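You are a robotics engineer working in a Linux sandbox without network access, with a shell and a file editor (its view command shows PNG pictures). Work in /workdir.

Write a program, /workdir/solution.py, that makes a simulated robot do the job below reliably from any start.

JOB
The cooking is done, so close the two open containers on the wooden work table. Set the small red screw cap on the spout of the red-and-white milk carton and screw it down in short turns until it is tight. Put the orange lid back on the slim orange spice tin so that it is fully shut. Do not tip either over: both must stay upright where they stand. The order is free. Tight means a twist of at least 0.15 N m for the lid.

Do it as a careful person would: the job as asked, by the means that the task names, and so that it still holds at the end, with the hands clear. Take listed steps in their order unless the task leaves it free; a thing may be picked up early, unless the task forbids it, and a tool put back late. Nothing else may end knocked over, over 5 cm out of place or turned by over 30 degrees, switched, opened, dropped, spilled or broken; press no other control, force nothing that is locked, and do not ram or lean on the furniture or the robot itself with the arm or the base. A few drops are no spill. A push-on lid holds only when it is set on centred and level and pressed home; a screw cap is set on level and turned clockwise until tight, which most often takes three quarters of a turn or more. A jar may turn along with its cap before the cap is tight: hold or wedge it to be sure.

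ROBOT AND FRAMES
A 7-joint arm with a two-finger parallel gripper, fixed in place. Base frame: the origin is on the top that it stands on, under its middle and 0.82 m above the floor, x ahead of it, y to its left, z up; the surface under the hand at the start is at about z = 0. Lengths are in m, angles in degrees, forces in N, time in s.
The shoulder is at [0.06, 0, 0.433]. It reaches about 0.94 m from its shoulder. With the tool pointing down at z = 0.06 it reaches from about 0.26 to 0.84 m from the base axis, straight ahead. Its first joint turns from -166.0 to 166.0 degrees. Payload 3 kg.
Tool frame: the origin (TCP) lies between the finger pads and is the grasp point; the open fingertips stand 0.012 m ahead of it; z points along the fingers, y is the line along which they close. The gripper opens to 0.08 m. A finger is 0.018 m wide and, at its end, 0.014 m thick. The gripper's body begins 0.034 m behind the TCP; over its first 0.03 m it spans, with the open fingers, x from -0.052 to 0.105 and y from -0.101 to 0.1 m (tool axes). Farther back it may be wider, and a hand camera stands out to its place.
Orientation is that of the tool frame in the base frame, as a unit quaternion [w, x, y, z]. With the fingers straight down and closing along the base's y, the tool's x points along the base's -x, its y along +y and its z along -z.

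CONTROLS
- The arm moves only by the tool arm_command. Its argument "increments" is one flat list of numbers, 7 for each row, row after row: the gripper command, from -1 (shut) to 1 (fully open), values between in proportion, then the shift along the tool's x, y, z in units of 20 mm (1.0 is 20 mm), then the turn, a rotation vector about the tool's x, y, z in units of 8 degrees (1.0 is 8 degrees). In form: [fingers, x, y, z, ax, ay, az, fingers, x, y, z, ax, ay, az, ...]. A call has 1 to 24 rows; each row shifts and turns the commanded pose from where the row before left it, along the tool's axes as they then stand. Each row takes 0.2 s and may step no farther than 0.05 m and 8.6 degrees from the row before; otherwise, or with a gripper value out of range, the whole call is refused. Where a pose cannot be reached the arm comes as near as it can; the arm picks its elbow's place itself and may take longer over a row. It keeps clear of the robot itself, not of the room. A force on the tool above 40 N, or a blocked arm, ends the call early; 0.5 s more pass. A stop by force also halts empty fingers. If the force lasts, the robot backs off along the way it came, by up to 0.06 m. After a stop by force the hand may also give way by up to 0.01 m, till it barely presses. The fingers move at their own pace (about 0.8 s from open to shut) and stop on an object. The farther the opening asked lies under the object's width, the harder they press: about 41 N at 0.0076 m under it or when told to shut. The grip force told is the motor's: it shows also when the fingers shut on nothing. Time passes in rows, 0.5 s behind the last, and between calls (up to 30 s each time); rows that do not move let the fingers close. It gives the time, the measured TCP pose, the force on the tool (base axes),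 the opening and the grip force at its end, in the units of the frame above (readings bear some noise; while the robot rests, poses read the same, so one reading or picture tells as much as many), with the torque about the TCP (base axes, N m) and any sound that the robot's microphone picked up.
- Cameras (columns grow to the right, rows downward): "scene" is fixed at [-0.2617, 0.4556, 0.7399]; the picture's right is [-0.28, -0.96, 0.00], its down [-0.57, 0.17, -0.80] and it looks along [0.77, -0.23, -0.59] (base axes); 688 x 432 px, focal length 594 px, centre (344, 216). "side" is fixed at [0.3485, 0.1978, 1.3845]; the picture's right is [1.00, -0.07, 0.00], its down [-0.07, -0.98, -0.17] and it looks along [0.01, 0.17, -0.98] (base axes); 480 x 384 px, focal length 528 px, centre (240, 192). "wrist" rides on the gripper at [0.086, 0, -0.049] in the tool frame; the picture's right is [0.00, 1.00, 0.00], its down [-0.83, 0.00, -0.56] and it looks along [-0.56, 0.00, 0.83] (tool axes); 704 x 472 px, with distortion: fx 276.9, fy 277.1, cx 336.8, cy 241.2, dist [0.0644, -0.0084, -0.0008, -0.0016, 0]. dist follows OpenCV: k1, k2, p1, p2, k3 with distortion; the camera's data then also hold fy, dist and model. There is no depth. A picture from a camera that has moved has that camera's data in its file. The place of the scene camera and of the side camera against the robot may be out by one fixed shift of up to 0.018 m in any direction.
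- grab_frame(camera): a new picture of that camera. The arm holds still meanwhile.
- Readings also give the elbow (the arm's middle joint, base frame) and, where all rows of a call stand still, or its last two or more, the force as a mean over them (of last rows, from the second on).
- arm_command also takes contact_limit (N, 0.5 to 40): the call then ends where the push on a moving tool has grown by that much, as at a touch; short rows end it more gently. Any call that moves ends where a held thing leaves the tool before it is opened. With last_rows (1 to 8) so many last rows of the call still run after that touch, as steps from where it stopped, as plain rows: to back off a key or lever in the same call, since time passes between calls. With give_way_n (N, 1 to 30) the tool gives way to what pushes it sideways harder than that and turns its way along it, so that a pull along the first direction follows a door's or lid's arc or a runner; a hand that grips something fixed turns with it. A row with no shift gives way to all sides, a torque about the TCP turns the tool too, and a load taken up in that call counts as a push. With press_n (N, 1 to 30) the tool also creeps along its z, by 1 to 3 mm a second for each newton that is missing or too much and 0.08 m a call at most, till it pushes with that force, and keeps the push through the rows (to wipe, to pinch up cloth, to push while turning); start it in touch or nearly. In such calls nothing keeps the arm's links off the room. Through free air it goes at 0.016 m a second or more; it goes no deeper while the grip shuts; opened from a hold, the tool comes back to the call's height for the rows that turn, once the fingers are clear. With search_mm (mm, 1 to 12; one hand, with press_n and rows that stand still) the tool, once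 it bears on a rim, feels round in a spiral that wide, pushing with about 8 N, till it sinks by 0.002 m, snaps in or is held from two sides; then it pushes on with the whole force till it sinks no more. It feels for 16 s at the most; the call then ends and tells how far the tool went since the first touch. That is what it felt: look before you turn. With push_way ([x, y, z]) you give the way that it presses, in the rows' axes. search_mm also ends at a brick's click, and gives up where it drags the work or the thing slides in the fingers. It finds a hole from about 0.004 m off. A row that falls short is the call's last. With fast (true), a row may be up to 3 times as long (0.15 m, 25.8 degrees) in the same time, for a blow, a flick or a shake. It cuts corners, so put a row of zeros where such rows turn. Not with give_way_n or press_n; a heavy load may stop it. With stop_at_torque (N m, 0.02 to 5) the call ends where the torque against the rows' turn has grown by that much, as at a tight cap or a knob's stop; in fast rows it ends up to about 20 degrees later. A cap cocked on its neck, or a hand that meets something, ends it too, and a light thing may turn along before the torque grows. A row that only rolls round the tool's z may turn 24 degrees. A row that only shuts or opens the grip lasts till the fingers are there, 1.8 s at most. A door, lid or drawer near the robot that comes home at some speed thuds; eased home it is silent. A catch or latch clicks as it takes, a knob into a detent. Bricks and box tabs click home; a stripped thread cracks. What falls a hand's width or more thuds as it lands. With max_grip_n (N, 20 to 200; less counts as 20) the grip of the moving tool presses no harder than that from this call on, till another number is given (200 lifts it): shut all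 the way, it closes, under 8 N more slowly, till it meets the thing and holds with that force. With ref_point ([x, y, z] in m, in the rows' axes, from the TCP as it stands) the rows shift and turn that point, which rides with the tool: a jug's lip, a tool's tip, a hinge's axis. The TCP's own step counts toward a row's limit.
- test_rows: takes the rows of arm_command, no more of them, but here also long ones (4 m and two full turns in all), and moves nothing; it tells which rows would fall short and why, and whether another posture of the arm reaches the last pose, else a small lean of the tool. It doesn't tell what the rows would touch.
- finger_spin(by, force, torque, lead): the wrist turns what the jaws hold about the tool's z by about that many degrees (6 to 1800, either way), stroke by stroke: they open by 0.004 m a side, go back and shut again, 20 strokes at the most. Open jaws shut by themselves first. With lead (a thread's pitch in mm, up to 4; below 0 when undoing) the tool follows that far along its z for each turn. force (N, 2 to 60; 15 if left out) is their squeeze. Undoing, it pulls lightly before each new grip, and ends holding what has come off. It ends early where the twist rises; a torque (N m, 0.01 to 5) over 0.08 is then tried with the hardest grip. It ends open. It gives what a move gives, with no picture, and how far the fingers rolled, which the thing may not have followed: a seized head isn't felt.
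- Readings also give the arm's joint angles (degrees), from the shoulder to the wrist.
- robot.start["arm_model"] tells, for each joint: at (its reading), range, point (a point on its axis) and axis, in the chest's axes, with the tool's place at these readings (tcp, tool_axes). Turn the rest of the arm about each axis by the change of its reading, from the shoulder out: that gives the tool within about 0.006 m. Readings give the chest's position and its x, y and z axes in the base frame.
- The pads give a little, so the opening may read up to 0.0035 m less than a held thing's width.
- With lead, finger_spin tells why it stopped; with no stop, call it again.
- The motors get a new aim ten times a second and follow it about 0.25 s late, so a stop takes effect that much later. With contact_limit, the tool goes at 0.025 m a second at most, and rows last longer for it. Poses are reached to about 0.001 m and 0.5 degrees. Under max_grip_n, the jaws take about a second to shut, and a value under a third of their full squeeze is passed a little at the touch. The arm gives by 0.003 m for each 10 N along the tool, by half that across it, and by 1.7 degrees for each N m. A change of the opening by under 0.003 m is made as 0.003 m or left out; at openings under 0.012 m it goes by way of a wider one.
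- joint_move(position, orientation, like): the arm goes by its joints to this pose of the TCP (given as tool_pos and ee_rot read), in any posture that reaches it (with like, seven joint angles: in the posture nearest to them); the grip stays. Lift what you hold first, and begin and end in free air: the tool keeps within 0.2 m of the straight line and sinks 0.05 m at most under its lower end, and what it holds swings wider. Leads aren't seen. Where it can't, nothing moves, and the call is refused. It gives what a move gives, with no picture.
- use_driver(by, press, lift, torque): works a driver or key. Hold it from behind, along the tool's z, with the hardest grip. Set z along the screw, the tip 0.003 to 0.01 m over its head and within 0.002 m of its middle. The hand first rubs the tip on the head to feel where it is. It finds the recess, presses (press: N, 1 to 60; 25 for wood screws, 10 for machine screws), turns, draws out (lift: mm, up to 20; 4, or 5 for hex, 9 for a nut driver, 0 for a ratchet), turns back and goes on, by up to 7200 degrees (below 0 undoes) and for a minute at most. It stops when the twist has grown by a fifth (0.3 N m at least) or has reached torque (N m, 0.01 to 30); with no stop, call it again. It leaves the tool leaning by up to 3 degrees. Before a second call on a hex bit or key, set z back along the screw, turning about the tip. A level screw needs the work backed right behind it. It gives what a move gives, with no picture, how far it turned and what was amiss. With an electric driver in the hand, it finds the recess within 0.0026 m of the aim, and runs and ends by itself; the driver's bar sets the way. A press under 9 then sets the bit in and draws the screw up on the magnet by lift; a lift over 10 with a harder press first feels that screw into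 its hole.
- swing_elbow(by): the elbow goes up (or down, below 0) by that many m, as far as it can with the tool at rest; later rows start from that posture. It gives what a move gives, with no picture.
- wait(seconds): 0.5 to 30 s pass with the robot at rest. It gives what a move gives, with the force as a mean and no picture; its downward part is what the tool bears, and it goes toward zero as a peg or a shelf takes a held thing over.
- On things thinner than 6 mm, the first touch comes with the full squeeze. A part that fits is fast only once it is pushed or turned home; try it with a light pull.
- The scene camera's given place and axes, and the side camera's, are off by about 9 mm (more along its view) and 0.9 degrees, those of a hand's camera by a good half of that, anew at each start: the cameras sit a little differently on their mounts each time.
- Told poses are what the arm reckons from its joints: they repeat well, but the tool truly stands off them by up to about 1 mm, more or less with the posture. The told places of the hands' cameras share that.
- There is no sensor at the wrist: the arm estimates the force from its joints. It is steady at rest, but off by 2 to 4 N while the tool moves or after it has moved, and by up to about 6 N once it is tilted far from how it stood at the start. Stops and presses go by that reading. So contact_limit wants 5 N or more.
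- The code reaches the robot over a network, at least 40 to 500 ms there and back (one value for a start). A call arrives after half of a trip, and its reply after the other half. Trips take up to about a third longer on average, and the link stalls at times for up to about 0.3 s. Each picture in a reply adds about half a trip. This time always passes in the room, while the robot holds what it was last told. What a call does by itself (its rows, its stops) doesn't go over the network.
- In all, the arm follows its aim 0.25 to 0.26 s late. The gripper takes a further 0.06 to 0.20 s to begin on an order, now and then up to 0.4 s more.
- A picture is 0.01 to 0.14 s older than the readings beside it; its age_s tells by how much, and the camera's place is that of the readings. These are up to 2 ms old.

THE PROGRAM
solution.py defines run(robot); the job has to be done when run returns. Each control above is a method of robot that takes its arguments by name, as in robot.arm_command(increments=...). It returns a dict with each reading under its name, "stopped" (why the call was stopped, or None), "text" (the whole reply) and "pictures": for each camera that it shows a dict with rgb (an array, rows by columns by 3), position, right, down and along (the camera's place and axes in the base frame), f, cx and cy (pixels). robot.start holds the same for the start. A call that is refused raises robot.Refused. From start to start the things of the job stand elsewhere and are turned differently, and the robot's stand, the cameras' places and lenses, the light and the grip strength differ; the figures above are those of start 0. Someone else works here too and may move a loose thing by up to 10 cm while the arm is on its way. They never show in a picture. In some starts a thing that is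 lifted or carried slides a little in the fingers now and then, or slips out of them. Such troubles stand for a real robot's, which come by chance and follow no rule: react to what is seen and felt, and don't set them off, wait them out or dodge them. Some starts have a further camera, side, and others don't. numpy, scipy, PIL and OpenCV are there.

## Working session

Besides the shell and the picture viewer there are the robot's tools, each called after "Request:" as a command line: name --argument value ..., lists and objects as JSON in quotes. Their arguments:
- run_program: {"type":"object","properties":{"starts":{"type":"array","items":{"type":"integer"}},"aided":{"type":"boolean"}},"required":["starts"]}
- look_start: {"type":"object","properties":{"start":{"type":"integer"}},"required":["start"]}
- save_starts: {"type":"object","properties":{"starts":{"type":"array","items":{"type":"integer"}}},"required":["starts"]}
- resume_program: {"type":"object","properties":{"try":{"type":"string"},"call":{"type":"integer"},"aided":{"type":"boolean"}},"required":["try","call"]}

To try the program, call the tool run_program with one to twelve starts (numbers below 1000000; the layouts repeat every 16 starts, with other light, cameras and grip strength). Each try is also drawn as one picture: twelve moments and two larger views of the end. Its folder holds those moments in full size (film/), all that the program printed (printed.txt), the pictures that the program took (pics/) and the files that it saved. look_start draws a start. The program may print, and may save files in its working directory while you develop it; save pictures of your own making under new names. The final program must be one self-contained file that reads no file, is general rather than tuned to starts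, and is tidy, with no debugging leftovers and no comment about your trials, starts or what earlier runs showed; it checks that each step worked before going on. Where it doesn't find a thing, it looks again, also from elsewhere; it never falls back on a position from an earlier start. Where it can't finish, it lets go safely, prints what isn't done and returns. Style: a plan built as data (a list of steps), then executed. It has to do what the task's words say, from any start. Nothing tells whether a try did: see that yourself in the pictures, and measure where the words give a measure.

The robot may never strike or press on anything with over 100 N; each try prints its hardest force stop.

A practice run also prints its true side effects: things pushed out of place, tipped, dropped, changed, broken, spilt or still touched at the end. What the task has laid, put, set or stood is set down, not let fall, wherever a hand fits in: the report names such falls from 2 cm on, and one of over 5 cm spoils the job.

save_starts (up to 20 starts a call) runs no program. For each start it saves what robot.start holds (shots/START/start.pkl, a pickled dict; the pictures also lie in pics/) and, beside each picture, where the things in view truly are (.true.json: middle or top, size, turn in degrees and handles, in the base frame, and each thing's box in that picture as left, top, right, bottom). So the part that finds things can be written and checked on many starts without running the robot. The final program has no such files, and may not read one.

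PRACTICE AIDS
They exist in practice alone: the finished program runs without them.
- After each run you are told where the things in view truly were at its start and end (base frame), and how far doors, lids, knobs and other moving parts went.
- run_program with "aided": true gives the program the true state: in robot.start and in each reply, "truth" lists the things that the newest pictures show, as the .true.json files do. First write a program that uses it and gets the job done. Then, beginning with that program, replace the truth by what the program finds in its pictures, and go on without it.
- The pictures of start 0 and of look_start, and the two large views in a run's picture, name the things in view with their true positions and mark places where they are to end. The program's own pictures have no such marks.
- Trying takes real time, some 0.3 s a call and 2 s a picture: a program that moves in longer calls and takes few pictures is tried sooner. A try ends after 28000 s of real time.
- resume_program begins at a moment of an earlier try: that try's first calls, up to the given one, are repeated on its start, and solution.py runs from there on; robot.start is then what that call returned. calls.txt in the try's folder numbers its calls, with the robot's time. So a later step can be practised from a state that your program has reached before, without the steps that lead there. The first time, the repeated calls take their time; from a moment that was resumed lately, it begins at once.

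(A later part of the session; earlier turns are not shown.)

View /workdir/v/a.png

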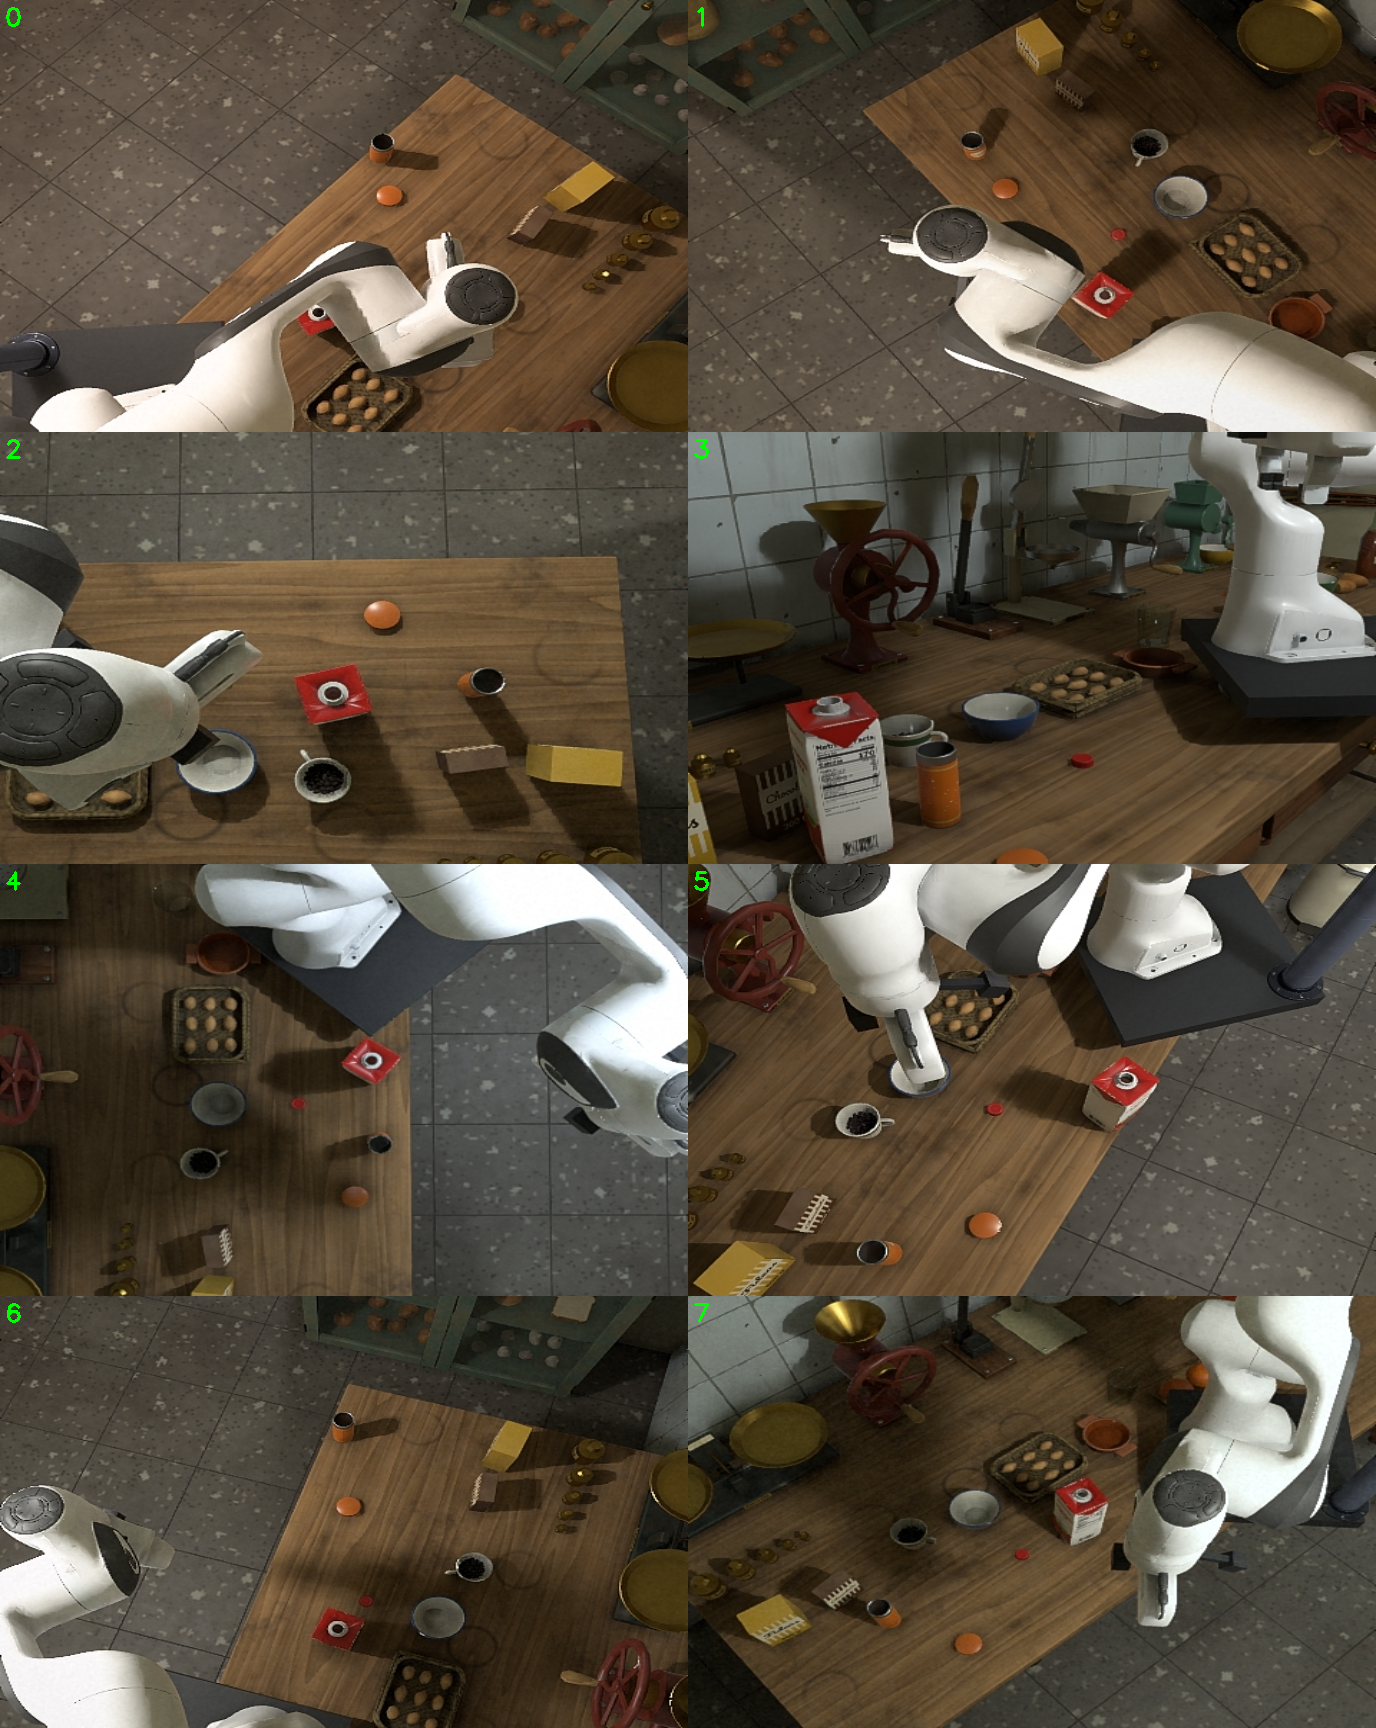

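View /workdir/v/c.png

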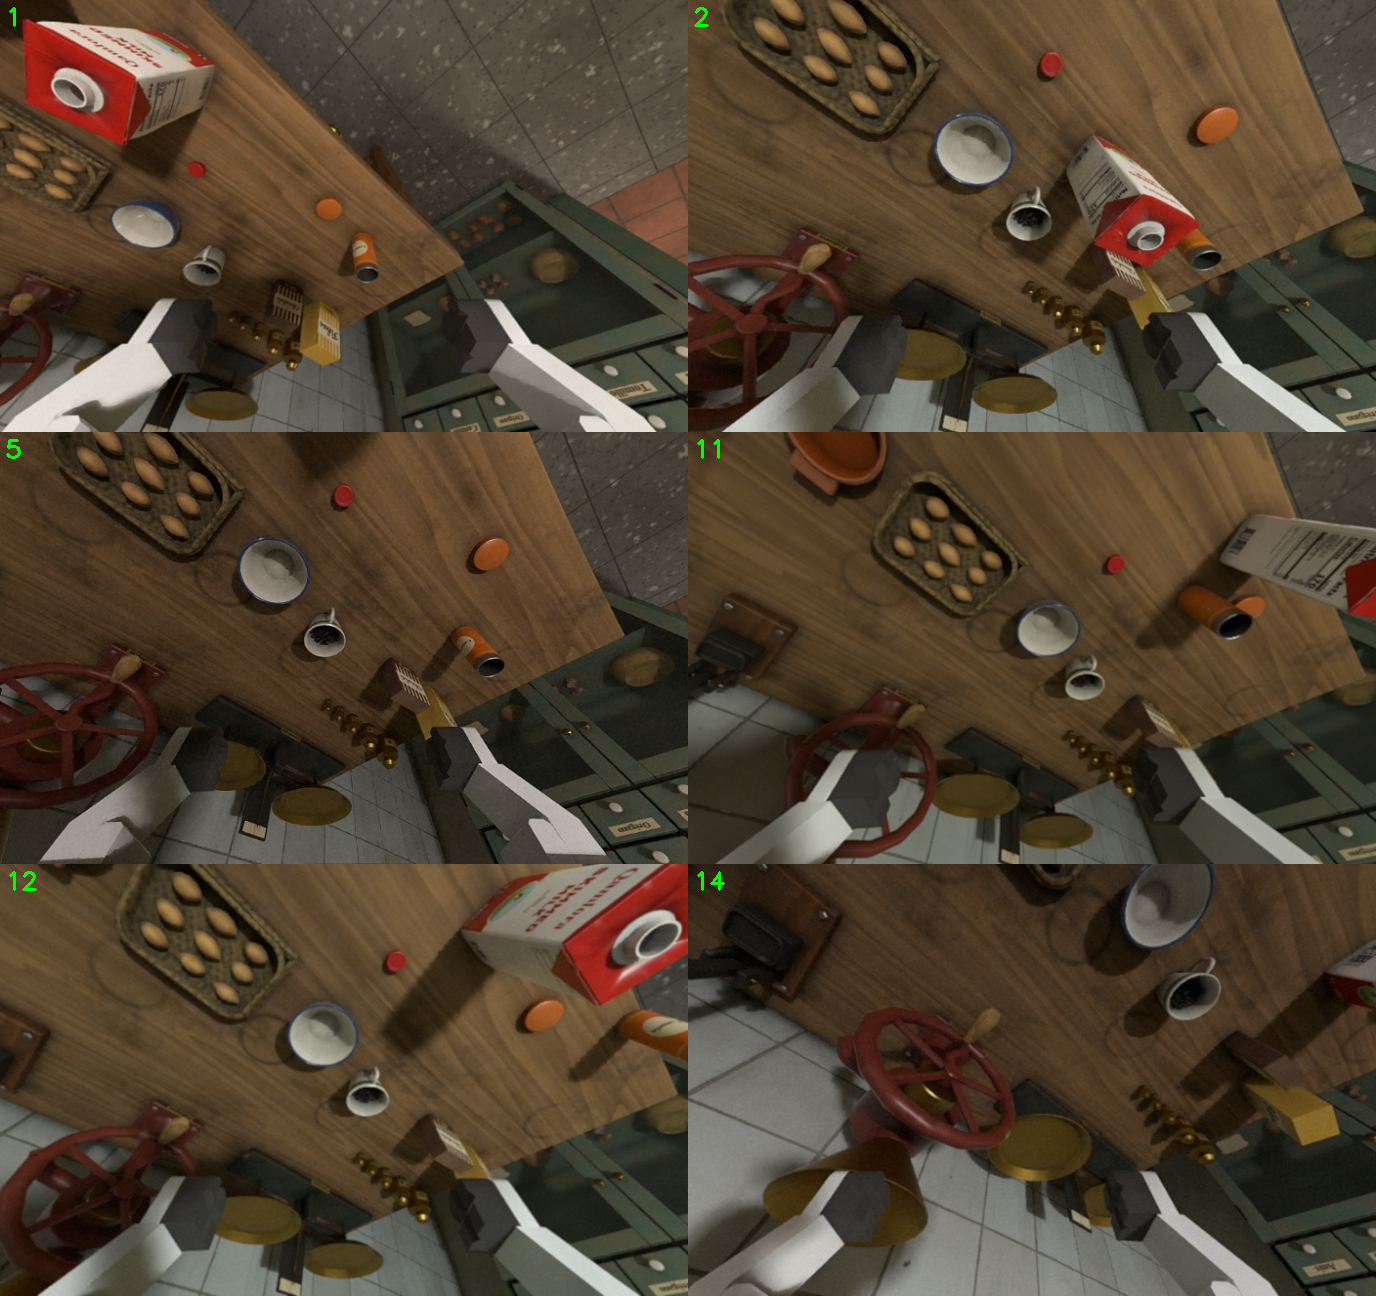

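```bash
cd /workdir; mkdir -p dev; cat > dev/base.py <<'E'
import numpy as np, pickle, json
from scipy.spatial.transform import Rotation as Rot
np.set_printoptions(precision=4,suppress=True,linewidth=160)
def down(yaw,tilt=0.0):
    return Rot.from_euler('z',yaw,degrees=True).as_matrix()@np.diag([-1.,1,-1])@Rot.from_euler('y',tilt,degrees=True).as_matrix()
class A:
    def __init__(s,robot):
        s.r=robot; s.last=robot.start; s.g=1.0; s.log=[]
        s.truth={}; s.note(robot.start)
    def note(s,rep,tag=''):
        if 'tool_pos' in rep: s.last=rep
        for t in rep.get('truth',[]) or []:
            s.truth[t['name']]=t
        s.log.append((tag,rep))
        return rep
    @property
    def p(s): return np.array(s.last['tool_pos'])
    @property
    def R(s):
        q=s.last['ee_rot']; return Rot.from_quat([q[1],q[2],q[3],q[0]]).as_matrix()
    def rows(s,p,R,step=0.04,ang=8.0,g=None):
        g=s.g if g is None else g
        p0,R0=s.p,s.R
        rv=Rot.from_matrix(R0.T@R).as_rotvec()
        n=int(max(1,np.ceil(np.linalg.norm(p-p0)/step),np.ceil(np.degrees(np.linalg.norm(rv))/ang)))
        out=[]
        for i in range(n):
            Ri=R0@Rot.from_rotvec(rv*i/n).as_matrix()
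            out.append([g,*(Ri.T@(p-p0)/n/0.02),*(np.degrees(rv)/n/8)])
        return out
    def cmd(s,rows,tag='',**k):
        rep=s.r.arm_command(increments=[float(x) for r in rows for x in r],**k)
        s.note(rep,tag); s.show(tag,rep); return rep
    def show(s,tag,rep):
        print(tag,'|',' ; '.join(l for l in rep['text'].split('\n') if not l.startswith(('chest','elbow'))), '| stopped',rep['stopped'],list(rep.get('pictures',{})))
    def go(s,p,R,tag='',step=0.04,**k):
        p=np.array(p,float)
        while True:
            rows=s.rows(p,R,step)
            if len(rows)<=24: return s.cmd(rows,tag,**k)
            s.cmd(rows[:24],tag,**k)
    def grip(s,g,**k):
        s.g=g; return s.cmd([[g,0,0,0,0,0,0]],'grip',**k)
    def pic(s,cam='wrist',tag=''):
        rep=s.r.grab_frame(camera=cam); s.note(rep,tag); return rep
    def tr(s,*names):
        for n in names:
            print('   T',n,{k:v for k,v in s.truth.get(n,{}).items() if k not in('name','box')})
    def save(s,name='log.pkl'):
        pickle.dump(s.log,open(name,'wb'))
E
cat > dev/e1.py <<'E'
def run(robot):
    a=A(robot)
    a.tr('lid','milk carton')
    c=np.array(a.truth['lid']['centre']); m=np.array(a.truth['milk carton']['centre'])
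    R=down(30)
    a.go([m[0],m[1],0.34],R,'over')
    rep=a.go([m[0],m[1],0.25],R,'near')
    print(rep.keys())
    rep=a.pic(); print(rep.keys(), rep['text'])
    a.go([c[0],c[1],0.28],R,'over cap')
    R=down(-150+360-0) if 0 else down(120)
    R=down(200)
    a.go([c[0],c[1],0.28],down(120),'turn')
    a.go([c[0],c[1],0.28],down(30),'turn')
    a.go([c[0],c[1],0.06],down(30),'down')
    a.pic()
    R=down(30)
    a.grip(0.3)
    a.go([c[0],c[1],0.0135],R,'down',step=0.01,contact_limit=6)
    a.pic()
    a.grip(-1,max_grip_n=25)
    a.pic(); a.tr('lid')
    a.go([c[0],c[1],0.26],R,'up')
    a.pic(); a.tr('lid')
    a.go([m[0],m[1],0.26],R,'over')
    a.go([m[0],m[1],0.22],R,'over')
    a.pic(); a.tr('lid','milk carton')
    a.go([m[0],m[1],0.19],R,'set',step=0.003,contact_limit=6)
    a.pic(); a.tr('lid','milk carton')
    a.save()
E
cat dev/base.py dev/e1.py > solution.py
```

```text
(no output)
```

Request:
run_program --starts '[2]' --aided true

```text
start 2: the program ran to its end; ended at 30 s after 20 calls; force stops 0; side effects: milk/cap is still touched; picture: runs/002_start2/film.png
truly, at the start (base frame, m): milk carton middle [0.506, 0.337, 0.099], turned -120.0 degrees; cinnamon tin middle [0.619, 0.479, 0.054], turned 134.0 degrees; glazed bowl middle [0.47, 0.166, 0.025], turned -42.0 degrees; lid middle [0.375, 0.262, 0.006], turned 135.0 degrees; green-banded coffee cup middle [0.574, 0.239, 0.029], turned 165.0 degrees; unshelled almond middle [0.366, 0.082, 0.015], turned -131.0 degrees; unshelled almond middle [0.389, 0.06, 0.015], turned -137.0 degrees; unshelled almond middle [0.418, 0.034, 0.015], turned -135.0 degrees; unshelled almond middle [0.331, 0.048, 0.015], turned -131.0 degrees; unshelled almond middle [0.358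, 0.024, 0.015], turned -145.0 degrees; almond basket middle [0.357, 0.025, 0.015], turned -135.0 degrees; coffee mill wheel middle [0.633, -0.082, 0.183], turned to 0.0 degrees (shut 0.0, open 360.0); unshelled almond middle [0.38, -0.001, 0.015], turned -131.0 degrees; unshelled almond middle [0.299, 0.017, 0.015], turned -126.0 degrees; unshelled almond middle [0.325, -0.009, 0.015], turned -143.0 degrees; cinnamon tin lid middle [0.453, 0.481, 0.007], turned 135.0 degrees
truly, at the end (base frame, m): milk carton middle [0.506, 0.337, 0.099], turned -120.0 degrees; cinnamon tin middle [0.619, 0.479, 0.054], turned 134.0 degrees; lid middle [0.505, 0.335, 0.204], turned 135.0 degrees; green-banded coffee cup middle [0.574, 0.239, 0.029], turned 165.0 degrees; chocolate box middle [0.689, 0.385, 0.05], turned -127.0 degrees; cinnamon tin lid middle [0.453, 0.481, 0.007], turned 135.0 degrees; glazed bowl middle [0.47, 0.166, 0.025], turned -42.0 degrees; noodle box middle [0.781, 0.463, 0.06], turned -141.0 degrees; unshelled almond middle [0.366, 0.082, 0.015], turned -131.0 degrees; unshelled almond middle [0.389, 0.06, 0.015], turned -137.0 degrees; brass weight middle [0.788, 0.244, 0.014], turned -135.0 degrees; unshelled almond middle [0.418, 0.034, 0.015], turned -135.0 degrees; brass weight middle [0.813, 0.269, 0.018], turned -135.0 degrees; unshelled almond middle [0.331, 0.048, 0.015], turned -131.0 degrees; brass weight middle [0.845, 0.301, 0.022], turned -135.0 degrees; unshelled almond middle [0.358, 0.024, 0.015], turned -145.0 degrees
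truly, parts that move: coffee mill wheel turns from 0 (shut) to 360 (open) degrees: 0 at the start, 0 to 0 on the way, 0 at the end
 joints allow a turn about the tool's z of: [170.0, -280.0] | stopped None []
   T lid {'centre': [0.375, 0.261, 0.006], 'size': [0.027, 0.027, 0.011], 'yaw': 135.0, 'tilt': 0, 'foot_top_z': [0.0, 0.011]}
up | t: 23.6 ; tool_pos: [0.3741, 0.2618, 0.2598] ; ee_rot: [0.001, -0.26, 0.966, -0.002] ; wrist_force: [-0.1, -0.4, 0.0] ; torque: [0.1, 0.02, -0.1] ; gripper_width: 0.0262 ; gripper_force: 23.1 ; joint angles: [33.4, -5.1, 6.6, 154.4, 0.7, 30.7, 9.3] ; joints allow a turn about the tool's z of: [110.0, -220.0] | stopped None []
   T lid {'centre': [0.374, 0.261, 0.249], 'size': [0.027, 0.027, 0.011], 'yaw': 135.0, 'tilt': 0, 'foot_top_z': [0.244, 0.255]}
over | t: 25.7 ; tool_pos: [0.507, 0.3374, 0.2595] ; ee_rot: [-0.001, -0.259, 0.966, 0.003] ; wrist_force: [-0.6, -0.3, -0.7] ; torque: [0.0, -0.09, 0.1] ; gripper_width: 0.0262 ; gripper_force: 22.9 ; joint angles: [31.4, 16.1, 5.6, 125.1, -2.0, 38.9, 8.3] ; joints allow a turn about the tool's z of: [120.0, -250.0] | stopped None []
over | t: 26.7 ; tool_pos: [0.5066, 0.3371, 0.2209] ; ee_rot: [0.0, -0.259, 0.966, -0.003] ; wrist_force: [0.4, 1.8, 0.0] ; torque: [-0.31, 0.11, -0.11] ; gripper_width: 0.0262 ; gripper_force: 23.2 ; joint angles: [32.1, 20.7, 4.9, 125.3, -3.7, 34.3, 9.8] ; joints allow a turn about the tool's z of: [150.0, -250.0] | stopped None []
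   T lid {'centre': [0.505, 0.336, 0.21], 'size': [0.027, 0.027, 0.011], 'yaw': 135.0, 'tilt': 0, 'foot_top_z': [0.204, 0.216]}
   T milk carton {'centre': [0.506, 0.337, 0.099], 'size': [0.069, 0.069, 0.198], 'yaw': -120.0, 'tilt': 0, 'foot_top_z': [0.0, 0.198]}
set | t: 29.1 ; tool_pos: [0.5058, 0.3369, 0.2141] ; ee_rot: [0.001, -0.259, 0.966, -0.002] ; wrist_force: [0.3, 1.1, 0.8] ; torque: [-0.11, 0.1, -0.02] ; gripper_width: 0.0262 ; gripper_force: 22.6 ; joint angles: [32.0, 21.3, 5.0, 125.6, -3.7, 33.2, 9.7] ; joints allow a turn about the tool's z of: [150.0, -250.0] ; stopped in row 5: the force on the tool changed by as much as was asked; the commanded pose now lies on the row's line, as far along as the tool got | stopped stopped in row 5: the force on the tool changed by as much as was asked; the commanded pose now lies on the row's line, as far along as the tool got []
   T lid {'centre': [0.505, 0.335, 0.204], 'size': [0.027, 0.027, 0.011], 'yaw': 135.0, 'tilt': 0, 'foot_top_z': [0.198, 0.209]}
   T milk carton {'centre': [0.506, 0.337, 0.099], 'size': [0.069, 0.069, 0.198], 'yaw': -120.0, 'tilt': 0, 'foot_top_z': [0.0, 0.198]}
```

```bash
cd /workdir; ls runs/002_start2 runs/002_start2/pics; cat runs/002_start2/calls.txt | cut -c1-150; head -c 5000 runs/002_start2/printed.txt
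```

```text
runs/002_start2:
calls.txt
film
film.png
log.pkl
pics
printed.txt
solution.py

runs/002_start2/pics:
000_scene.json
000_scene.png
000_side.json
000_side.png
000_wrist.json
000_wrist.png
003_wrist.json
003_wrist.png
010_wrist.json
010_wrist.png
014_wrist.json
014_wrist.png
016_wrist.json
016_wrist.png
019_wrist.json
019_wrist.png
022_wrist.json
022_wrist.png
025_wrist.json
025_wrist.png
1 1.6 s arm_command
2 3.1 s arm_command
3 3.4 s grab_frame
4 5.2 s arm_command
5 8.4 s arm_command
6 11.6 s arm_command
7 13.7 s arm_command
8 13.9 s grab_frame
9 15.5 s arm_command
10 18.4 s arm_command
11 18.7 s grab_frame
12 20.9 s arm_command
13 21.3 s grab_frame
14 23.6 s arm_command
15 23.9 s grab_frame
16 25.7 s arm_command
17 26.7 s arm_command
18 27.0 s grab_frame
19 29.1 s arm_command
20 29.4 s grab_frame
   T lid {'centre': [0.375, 0.262, 0.006], 'size': [0.027, 0.027, 0.011], 'yaw': 135.0, 'tilt': 0, 'foot_top_z': [0.0, 0.011]}
   T milk carton {'centre': [0.506, 0.337, 0.099], 'size': [0.069, 0.069, 0.198], 'yaw': -120.0, 'tilt': 0, 'foot_top_z': [0.0, 0.198]}
over | t: 1.6 ; tool_pos: [0.5058, 0.3369, 0.3395] ; ee_rot: [-0.002, -0.259, 0.966, 0.0] ; wrist_force: [-0.8, 1.1, -0.7] ; torque: [-0.22, -0.05, -0.08] ; gripper_width: 0.0802 ; gripper_force: 0.1 ; joint angles: [32.1, 8.1, 5.1, 122.6, -0.9, 49.5, 7.7] ; joints allow a turn about the tool's z of: [110.0, -220.0] | stopped None []
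near | t: 3.1 ; tool_pos: [0.5062, 0.3371, 0.2507] ; ee_rot: [-0.001, -0.257, 0.966, 0.0] ; wrist_force: [0.3, 0.4, -0.2] ; torque: [-0.14, 0.01, -0.14] ; gripper_width: 0.0802 ; gripper_force: 0.0 ; joint angles: [32.0, 17.0, 5.0, 125.3, -2.3, 37.9, 8.8] ; joints allow a turn about the tool's z of: [120.0, -250.0] | stopped None []
dict_keys(['stopped', 'text', 't', 'tool_pos', 'ee_rot', 'wrist_force', 'torque', 'gripper_width', 'gripper_force', 'joint angles', 'elbow', "joints allow a turn about the tool's z of", 'chest position', 'chest axes', 'truth', 'pictures'])
dict_keys(['stopped', 'text', 'taken', 'truth', 'pictures']) taken
over cap | t: 5.2 ; tool_pos: [0.3745, 0.2609, 0.2792] ; ee_rot: [0.003, -0.261, 0.965, 0.001] ; wrist_force: [-0.9, 0.3, -1.1] ; torque: [0.1, -0.13, -0.09] ; gripper_width: 0.0802 ; gripper_force: 0.1 ; joint angles: [32.7, -8.4, 7.3, 154.3, 1.8, 33.6, 8.1] ; joints allow a turn about the tool's z of: [110.0, -220.0] | stopped None []
turn | t: 8.4 ; tool_pos: [0.3756, 0.2632, 0.2806] ; ee_rot: [0.0, 0.866, -0.5, -0.001] ; wrist_force: [-0.6, 0.7, -0.6] ; torque: [-0.04, -0.11, -0.05] ; gripper_width: 0.0802 ; gripper_force: 0.0 ; joint angles: [39.6, -8.0, 0.2, 153.5, 0.2, 34.6, -80.3] ; joints allow a turn about the tool's z of: [200.0, -130.0] | stopped None []
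turn | t: 11.6 ; tool_pos: [0.3754, 0.2619, 0.2803] ; ee_rot: [-0.001, -0.256, 0.967, -0.002] ; wrist_force: [-0.5, 0.1, 0.0] ; torque: [0.1, -0.16, -0.05] ; gripper_width: 0.0802 ; gripper_force: 0.1 ; joint angles: [31.0, -8.2, 9.0, 153.6, 2.0, 34.7, 8.7] ; joints allow a turn about the tool's z of: [110.0, -220.0] | stopped None []
down | t: 13.7 ; tool_pos: [0.3756, 0.2618, 0.0602] ; ee_rot: [-0.001, -0.26, 0.965, 0.001] ; wrist_force: [-0.1, 0.0, 1.3] ; torque: [0.01, 0.02, -0.01] ; gripper_width: 0.0802 ; gripper_force: 0.0 ; joint angles: [38.0, 33.3, 0.1, 147.0, -7.3, -0.3, 15.1] ; joints allow a turn about the tool's z of: [160.0, -270.0] | stopped None []
grip | t: 15.5 ; tool_pos: [0.3755, 0.2616, 0.0601] ; ee_rot: [0.0, -0.26, 0.965, 0.001] ; wrist_force: [0.0, 0.0, 0.9] ; mean force: [-0.19, 0.15, 0.96] ; torque: [0.01, 0.02, -0.01] ; gripper_width: 0.0521 ; gripper_force: 0.1 ; joint angles: [38.0, 33.3, 0.0, 147.1, -7.2, -0.4, 15.1] ; joints allow a turn about the tool's z of: [160.0, -270.0] | stopped None []
down | t: 18.4 ; tool_pos: [0.3755, 0.2621, 0.0164] ; ee_rot: [0.001, -0.26, 0.966, -0.001] ; wrist_force: [-1.4, -0.6, 0.2] ; torque: [0.06, -0.04, -0.07] ; gripper_width: 0.0521 ; gripper_force: 0.1 ; joint angles: [39.5, 42.0, -1.1, 142.9, -6.9, -4.9, 15.4] ; joints allow a turn about the tool's z of: [170.0, -280.0] ; stopped in row 5: the force on the tool changed by as much as was asked; the commanded pose now lies on the row's line, as far along as the tool got | stopped stopped in row 5: the force on the tool changed by as much as was asked; the commanded pose now lies on the row's line, as far along as the tool got []
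grip | t: 20.9 ; tool_pos: [0.3755, 0.262, 0.0164] ; ee_rot: [0.001, -0.26, 0.966, -0.001] ; wrist_force: [-1.3, -0.5, -0.4] ; mean force: [-1.39, -0.3, -0.11] ; torque: [0.1, -0.04, -0.03] ; gripper_width: 0.0262 ; gripper_force: 22.6 ; joint angles: [39.5, 42.0, -1.1, 142.9, -6.9, -4.9, 15.4] ; joints allow a turn about the tool's z of: [170.0, -280.0] | stopped None []
   T lid {'centre': [0.375, 0.261, 0.006], 'size': [0.027, 0.027, 0.011], 'yaw': 135.0, 'tilt': 0, 'foot_top_z': [0.0, 0.011]}
up | t: 23.6 ; tool_pos: [0.3741, 0.2618, 0.2598] ; ee_rot: [0.001, -0.26, 0.966, -0.002] ; wrist_force: [-0.1, -0.4, 0.0] ; torque: [0.1, 0.02, -0.1] ; gripper_width: 0.0262 ; gripper_force: 23.1 ; joint angles: [33.4, -5.1, 6.6, 154.4, 0.7, 30.7, 9.3] ; joints allow a turn about the tool's z of: [110.0, -220.0] | stopped None []
   T lid {'centre': [0.374, 0.261, 0.249], 'size': [0.027, 0.027, 0.011], 'yaw': 135.0, 'tilt': 0, 'foot_top_z': [0.244, 0.255]}
over | t: 25.7 ; tool_pos: [0.507, 0.3374, 0.2595] ; ee_rot: [-0.001, -0.259, 0.966, 0.003] ; wrist_force: [-0.6, -0.3, -0.7] ; torque: [0.0, -0.09, 0.1] ; gripper_width: 0.0262 ; gripper_force: 22.9 ; joint angles: [31.4, 16.1, 5.6, 125.1, -2.0, 38.9, 8.3] ; joints allow a turn about the tool's z of: [120.0, -250.0] | stopped None []
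over | t: 26.7 ; tool_pos: [0.5066, 0.3371, 0.2209] ; ee_rot: [0.0, -0.259, 0.966, -0.003] ; wrist_force: [
```

View /workdir/runs/002_start2/film.png

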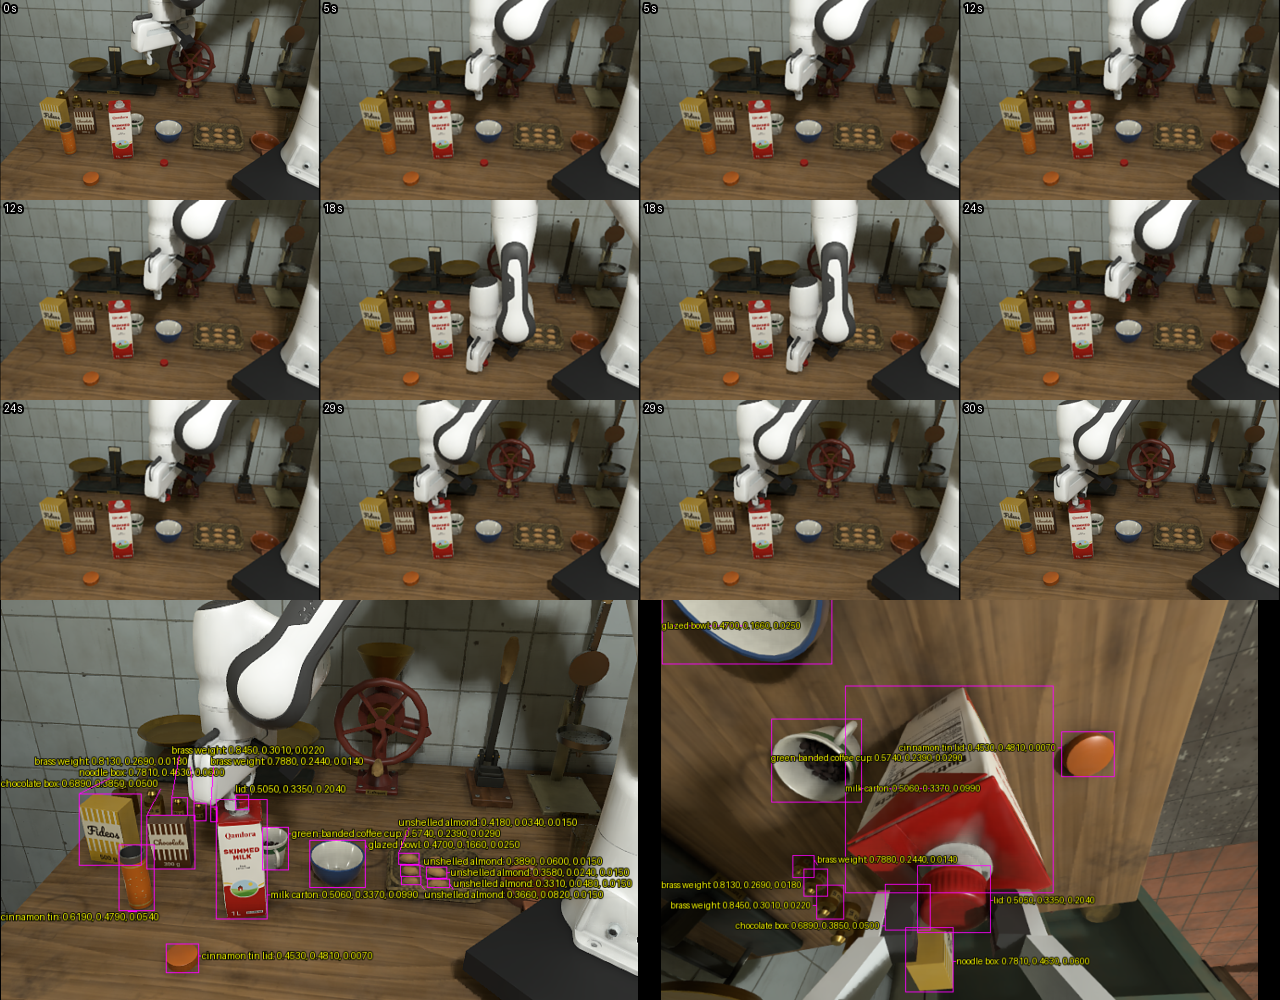

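```bash
cd /workdir; cat > tile.py <<'E'
import sys,cv2,numpy as np
# tile.py out cols scale x0,y0,x1,y1|all files...
out,cols,sc,box=sys.argv[1],int(sys.argv[2]),float(sys.argv[3]),sys.argv[4]
ims=[]
for f in sys.argv[5:]:
    im=cv2.imread(f)
    if box!='all':
        x0,y0,x1,y1=map(int,box.split(',')); im=im[y0:y1,x0:x1]
    im=cv2.resize(im,None,fx=sc,fy=sc,interpolation=cv2.INTER_CUBIC if sc>1 else cv2.INTER_AREA)
    if ims: im=cv2.resize(im,ims[0].shape[1::-1])
    cv2.putText(im,f.split('/')[-1][:12],(3,14),0,0.5,(0,255,0),1)
    ims.append(im)
while len(ims)%cols: ims.append(ims[0]*0)
cv2.imwrite(out,np.vstack([np.hstack(ims[i:i+cols]) for i in range(0,len(ims),cols)]))
E
cd runs/002_start2/pics; python3 /workdir/tile.py /workdir/v/a.png 3 1.8 210,170,470,420 003_wrist.png 010_wrist.png 014_wrist.png 016_wrist.png 022_wrist.png 025_wrist.png; cat 025_wrist.json
```

```text
{"position": [0.4309, 0.2937, 0.2634], "right": [-0.4994, 0.8664, -0.0036], "down": [0.7153, 0.4146, 0.5626], "along": [0.4889, 0.2783, -0.8267], "f": 276.9, "cx": 336.8, "cy": 241.2, "fy": 277.1, "dist": [0.0644, -0.0084, -0.0008, -0.0016, 0], "model": "radial", "age_s": 0.04}
```

View /workdir/v/a.png

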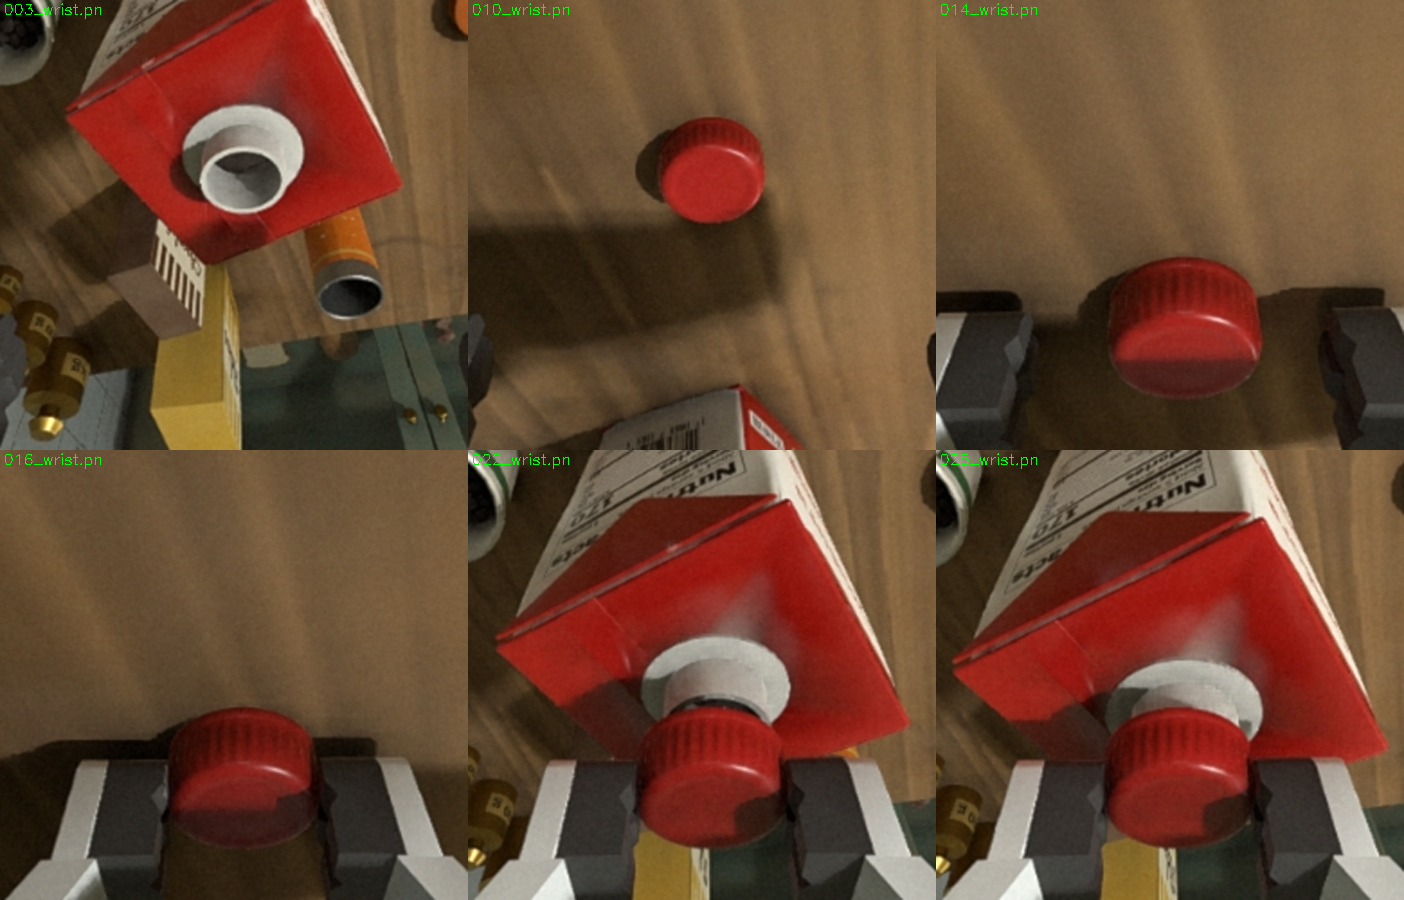

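```bash
cd /workdir; python3 - <<'E'
import re
s=open('dev/base.py').read()
s=s.replace("""if not l.startswith(('chest','elbow'))), '| stopped',rep['stopped'],list(rep.get('pictures',{})))""","""if not l.startswith(('chest','elbow','joints allow','joint angles','ee_rot'))), '| yaw %.1f'%s.yaw)""")
s=s.replace("    def rows(","""    @property
    def yaw(s): R=s.R; return np.degrees(np.arctan2(-R[1,0],-R[0,0]))
    def rows(""")
s=s.replace("if k not in('name','box')","if k not in('name','box','size')")
open('dev/base.py','w').write(s)
E
cat > dev/e2.py <<'E'
def run(robot):
    a=A(robot); a.g=-1
    a.note(robot.wait(seconds=0.5))
    p=a.p
    a.go(p+[0,0,0.003],a.R,'up')
    a.go(a.p+[0.001,0.0015,0],a.R,'shift')
    a.pic(); a.tr('lid','milk carton')
    a.go(a.p+[0,0,-0.02],a.R,'set',step=0.002,contact_limit=8)
    a.pic(); a.tr('lid','milk carton')
    a.cmd([[-1,0,0,0,0,0,0]]*5,'press',press_n=8)
    a.pic(); a.tr('lid','milk carton')
    for i in range(4):
        rep=robot.finger_spin(by=180,force=20,torque=0.2,lead=3); a.note(rep); a.show('spin',rep)
        a.pic(); a.tr('lid','milk carton')
    a.save()
E
cat dev/base.py dev/e2.py > solution.py
```

```text
(no output)
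```

Request:
resume_program --try "runs/002_start2" --call 19 --aided true

```text
start 2: the program ran to its end; ended at 112 s after 16 calls; force stops 0; side effects: none; picture: runs/003_start2/film.png
truly, at the start (base frame, m): milk carton middle [0.506, 0.337, 0.099], turned -120.0 degrees; cinnamon tin middle [0.619, 0.479, 0.054], turned 134.0 degrees; glazed bowl middle [0.47, 0.166, 0.025], turned -42.0 degrees; lid middle [0.375, 0.262, 0.006], turned 135.0 degrees; green-banded coffee cup middle [0.574, 0.239, 0.029], turned 165.0 degrees; unshelled almond middle [0.366, 0.082, 0.015], turned -131.0 degrees; unshelled almond middle [0.389, 0.06, 0.015], turned -137.0 degrees; unshelled almond middle [0.418, 0.034, 0.015], turned -135.0 degrees; unshelled almond middle [0.331, 0.048, 0.015], turned -131.0 degrees; unshelled almond middle [0.358, 0.024, 0.015], turned -145.0 degrees; almond basket middle [0.357, 0.025, 0.015], turned -135.0 degrees; coffee mill wheel middle [0.633, -0.082, 0.183], turned to 0.0 degrees (shut 0.0, open 360.0); unshelled almond middle [0.38, -0.001, 0.015], turned -131.0 degrees; unshelled almond middle [0.299, 0.017, 0.015], turned -126.0 degrees; unshelled almond middle [0.325, -0.009, 0.015], turned -143.0 degrees; cinnamon tin lid middle [0.453, 0.481, 0.007], turned 135.0 degrees
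truly, at the end (base frame, m): milk carton middle [0.506, 0.338, 0.099], turned 135.0 degrees; cinnamon tin middle [0.619, 0.479, 0.054], turned 134.0 degrees; lid middle [0.506, 0.338, 0.196], turned 133.0 degrees; green-banded coffee cup middle [0.574, 0.239, 0.029], turned 165.0 degrees; chocolate box middle [0.689, 0.385, 0.05], turned -127.0 degrees; cinnamon tin lid middle [0.453, 0.481, 0.007], turned 135.0 degrees; glazed bowl middle [0.47, 0.166, 0.025], turned -42.0 degrees; noodle box middle [0.781, 0.463, 0.06], turned -141.0 degrees; unshelled almond middle [0.366, 0.082, 0.015], turned -131.0 degrees; brass weight middle [0.788, 0.244, 0.014], turned -135.0 degrees; unshelled almond middle [0.389, 0.06, 0.015], turned -137.0 degrees; brass weight middle [0.813, 0.269, 0.018], turned -135.0 degrees; unshelled almond middle [0.418, 0.034, 0.015], turned -135.0 degrees; unshelled almond middle [0.331, 0.048, 0.015], turned -131.0 degrees; brass weight middle [0.845, 0.301, 0.022], turned -135.0 degrees; unshelled almond middle [0.358, 0.024, 0.015], turned -145.0 degrees
truly, parts that move: coffee mill wheel turns from 0 (shut) to 360 (open) degrees: 0 at the start, 0 to 0 on the way, 0 at the end
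h as was asked; the commanded pose now lies on the row's line, as far along as the tool got | yaw 30.0
   T lid {'centre': [0.506, 0.337, 0.199], 'yaw': 135.0, 'tilt': 0, 'foot_top_z': [0.194, 0.205]}
   T milk carton {'centre': [0.506, 0.337, 0.099], 'yaw': -120.0, 'tilt': 0, 'foot_top_z': [0.0, 0.198]}
press | t: 37.1 ; tool_pos: [0.5072, 0.3388, 0.2099] ; wrist_force: [-3.0, -1.0, 8.4] ; mean force: [-2.53, -0.93, 7.66] ; torque: [-0.15, -0.05, -0.06] ; gripper_width: 0.0262 ; gripper_force: 22.6 | yaw 30.1
   T lid {'centre': [0.507, 0.337, 0.199], 'yaw': 134.0, 'tilt': 0, 'foot_top_z': [0.194, 0.205]}
   T milk carton {'centre': [0.506, 0.337, 0.099], 'yaw': -120.0, 'tilt': 0, 'foot_top_z': [0.0, 0.198]}
spin | t: 55.4 ; tool_pos: [0.507, 0.338, 0.2079] ; wrist_force: [-0.2, 0.4, -0.4] ; mean force: [-0.22, 0.56, -0.82] ; torque: [-0.07, -0.14, 0.0] ; gripper_width: 0.0414 ; gripper_force: 0.1 ; fingers rolled: 180.0 ; strokes: 3 | yaw 30.0
   T lid {'centre': [0.508, 0.337, 0.197], 'yaw': -47.0, 'tilt': 0, 'foot_top_z': [0.192, 0.203]}
   T milk carton {'centre': [0.508, 0.337, 0.099], 'yaw': -132.0, 'tilt': 0, 'foot_top_z': [0.0, 0.198]}
spin | t: 74.5 ; tool_pos: [0.5077, 0.3386, 0.2079] ; wrist_force: [-0.7, -1.6, -1.3] ; mean force: [-0.65, -1.35, -1.82] ; torque: [0.2, -0.11, -0.12] ; gripper_width: 0.0414 ; gripper_force: 0.1 ; fingers rolled: 180.0 ; strokes: 3 | yaw 30.1
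   T lid {'centre': [0.508, 0.337, 0.196], 'yaw': 133.0, 'tilt': 0, 'foot_top_z': [0.191, 0.202]}
   T milk carton {'centre': [0.508, 0.337, 0.099], 'yaw': 132.0, 'tilt': 0, 'foot_top_z': [0.0, 0.198]}
spin | t: 93.3 ; tool_pos: [0.5073, 0.339, 0.2077] ; wrist_force: [-0.5, 0.4, -0.8] ; mean force: [-0.81, 0.51, -0.49] ; torque: [-0.02, -0.12, -0.07] ; gripper_width: 0.041 ; gripper_force: 0.2 ; fingers rolled: 180.0 ; strokes: 3 | yaw 29.5
   T lid {'centre': [0.507, 0.338, 0.196], 'yaw': -47.0, 'tilt': 0, 'foot_top_z': [0.191, 0.202]}
   T milk carton {'centre': [0.507, 0.338, 0.099], 'yaw': -46.0, 'tilt': 0, 'foot_top_z': [0.0, 0.198]}
spin | t: 111.8 ; tool_pos: [0.5057, 0.3386, 0.2088] ; wrist_force: [0.0, 0.6, -0.1] ; mean force: [-0.09, 0.98, -0.62] ; torque: [-0.03, 0.05, -0.14] ; gripper_width: 0.041 ; gripper_force: 0.1 ; fingers rolled: 180.0 ; strokes: 3 | yaw 29.2
   T lid {'centre': [0.506, 0.338, 0.196], 'yaw': 133.0, 'tilt': 0, 'foot_top_z': [0.191, 0.202]}
   T milk carton {'centre': [0.506, 0.338, 0.099], 'yaw': 135.0, 'tilt': 0, 'foot_top_z': [0.0, 0.198]}
```

```bash
cd /workdir; cat runs/003_start2/calls.txt | head -30 | tail -14; cat > dev/e3.py <<'E'
def run(robot):
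    a=A(robot); a.g=-1
    a.note(robot.wait(seconds=0.5))
    a.show=lambda tag,rep: print(tag,'t',rep['t'],'p',rep['tool_pos'],'F',rep['wrist_force'],'T',rep['torque'],'w',rep['gripper_width'],rep['gripper_force'],'yaw %.1f'%a.yaw,rep['stopped'],[ (k,v) for k,v in rep.items() if 'sound' in k or 'heard' in k])
    def T():
        a.pic(); l,m=a.truth['lid'],a.truth['milk carton']
        print('      lid',l['centre'],l['yaw'],l['tilt'],'milk',m['centre'],m['yaw'],m['tilt'],'rel',(l['yaw']-m['yaw']+90)%360-90)
    a.cmd([[-1,0,0,0,0,0,0]]*3,'grip',max_grip_n=200)
    a.cmd([[-1,0,0,0,0,0,0]]*5,'press',press_n=20); T()
    for i in range(2):
        a.cmd([[-1,0,0,0,0,0,1]]*6,'turn',press_n=20); T()
    a.cmd([[-1,0,0,0,0,0,0]]*5,'press',press_n=1)
    a.grip(0.0)
    a.cmd([[0,0,0,0,0,0,-3]]*8,'back')
    a.grip(-1)
    a.cmd([[-1,0,0,0,0,0,0]]*5,'press',press_n=20); T()
    for i in range(2):
        a.cmd([[-1,0,0,0,0,0,1]]*8,'turn',press_n=20); T()
    for i in range(12):
        a.cmd([[-1,0,0,0,0,0,0.5]]*2,'turn',press_n=20); T()
    a.save()
E
cat dev/base.py dev/e3.py > solution.py
```

```text
17 26.7 s arm_command
18 27.0 s grab_frame
19 29.1 s arm_command
20 30.4 s wait
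21 31.4 s arm_command
22 32.4 s arm_command
23 32.7 s grab_frame
24 34.8 s arm_command
25 35.1 s grab_frame
26 37.1 s arm_command
27 37.4 s grab_frame
28 55.4 s finger_spin
29 55.7 s grab_frame
30 74.5 s finger_spin
```

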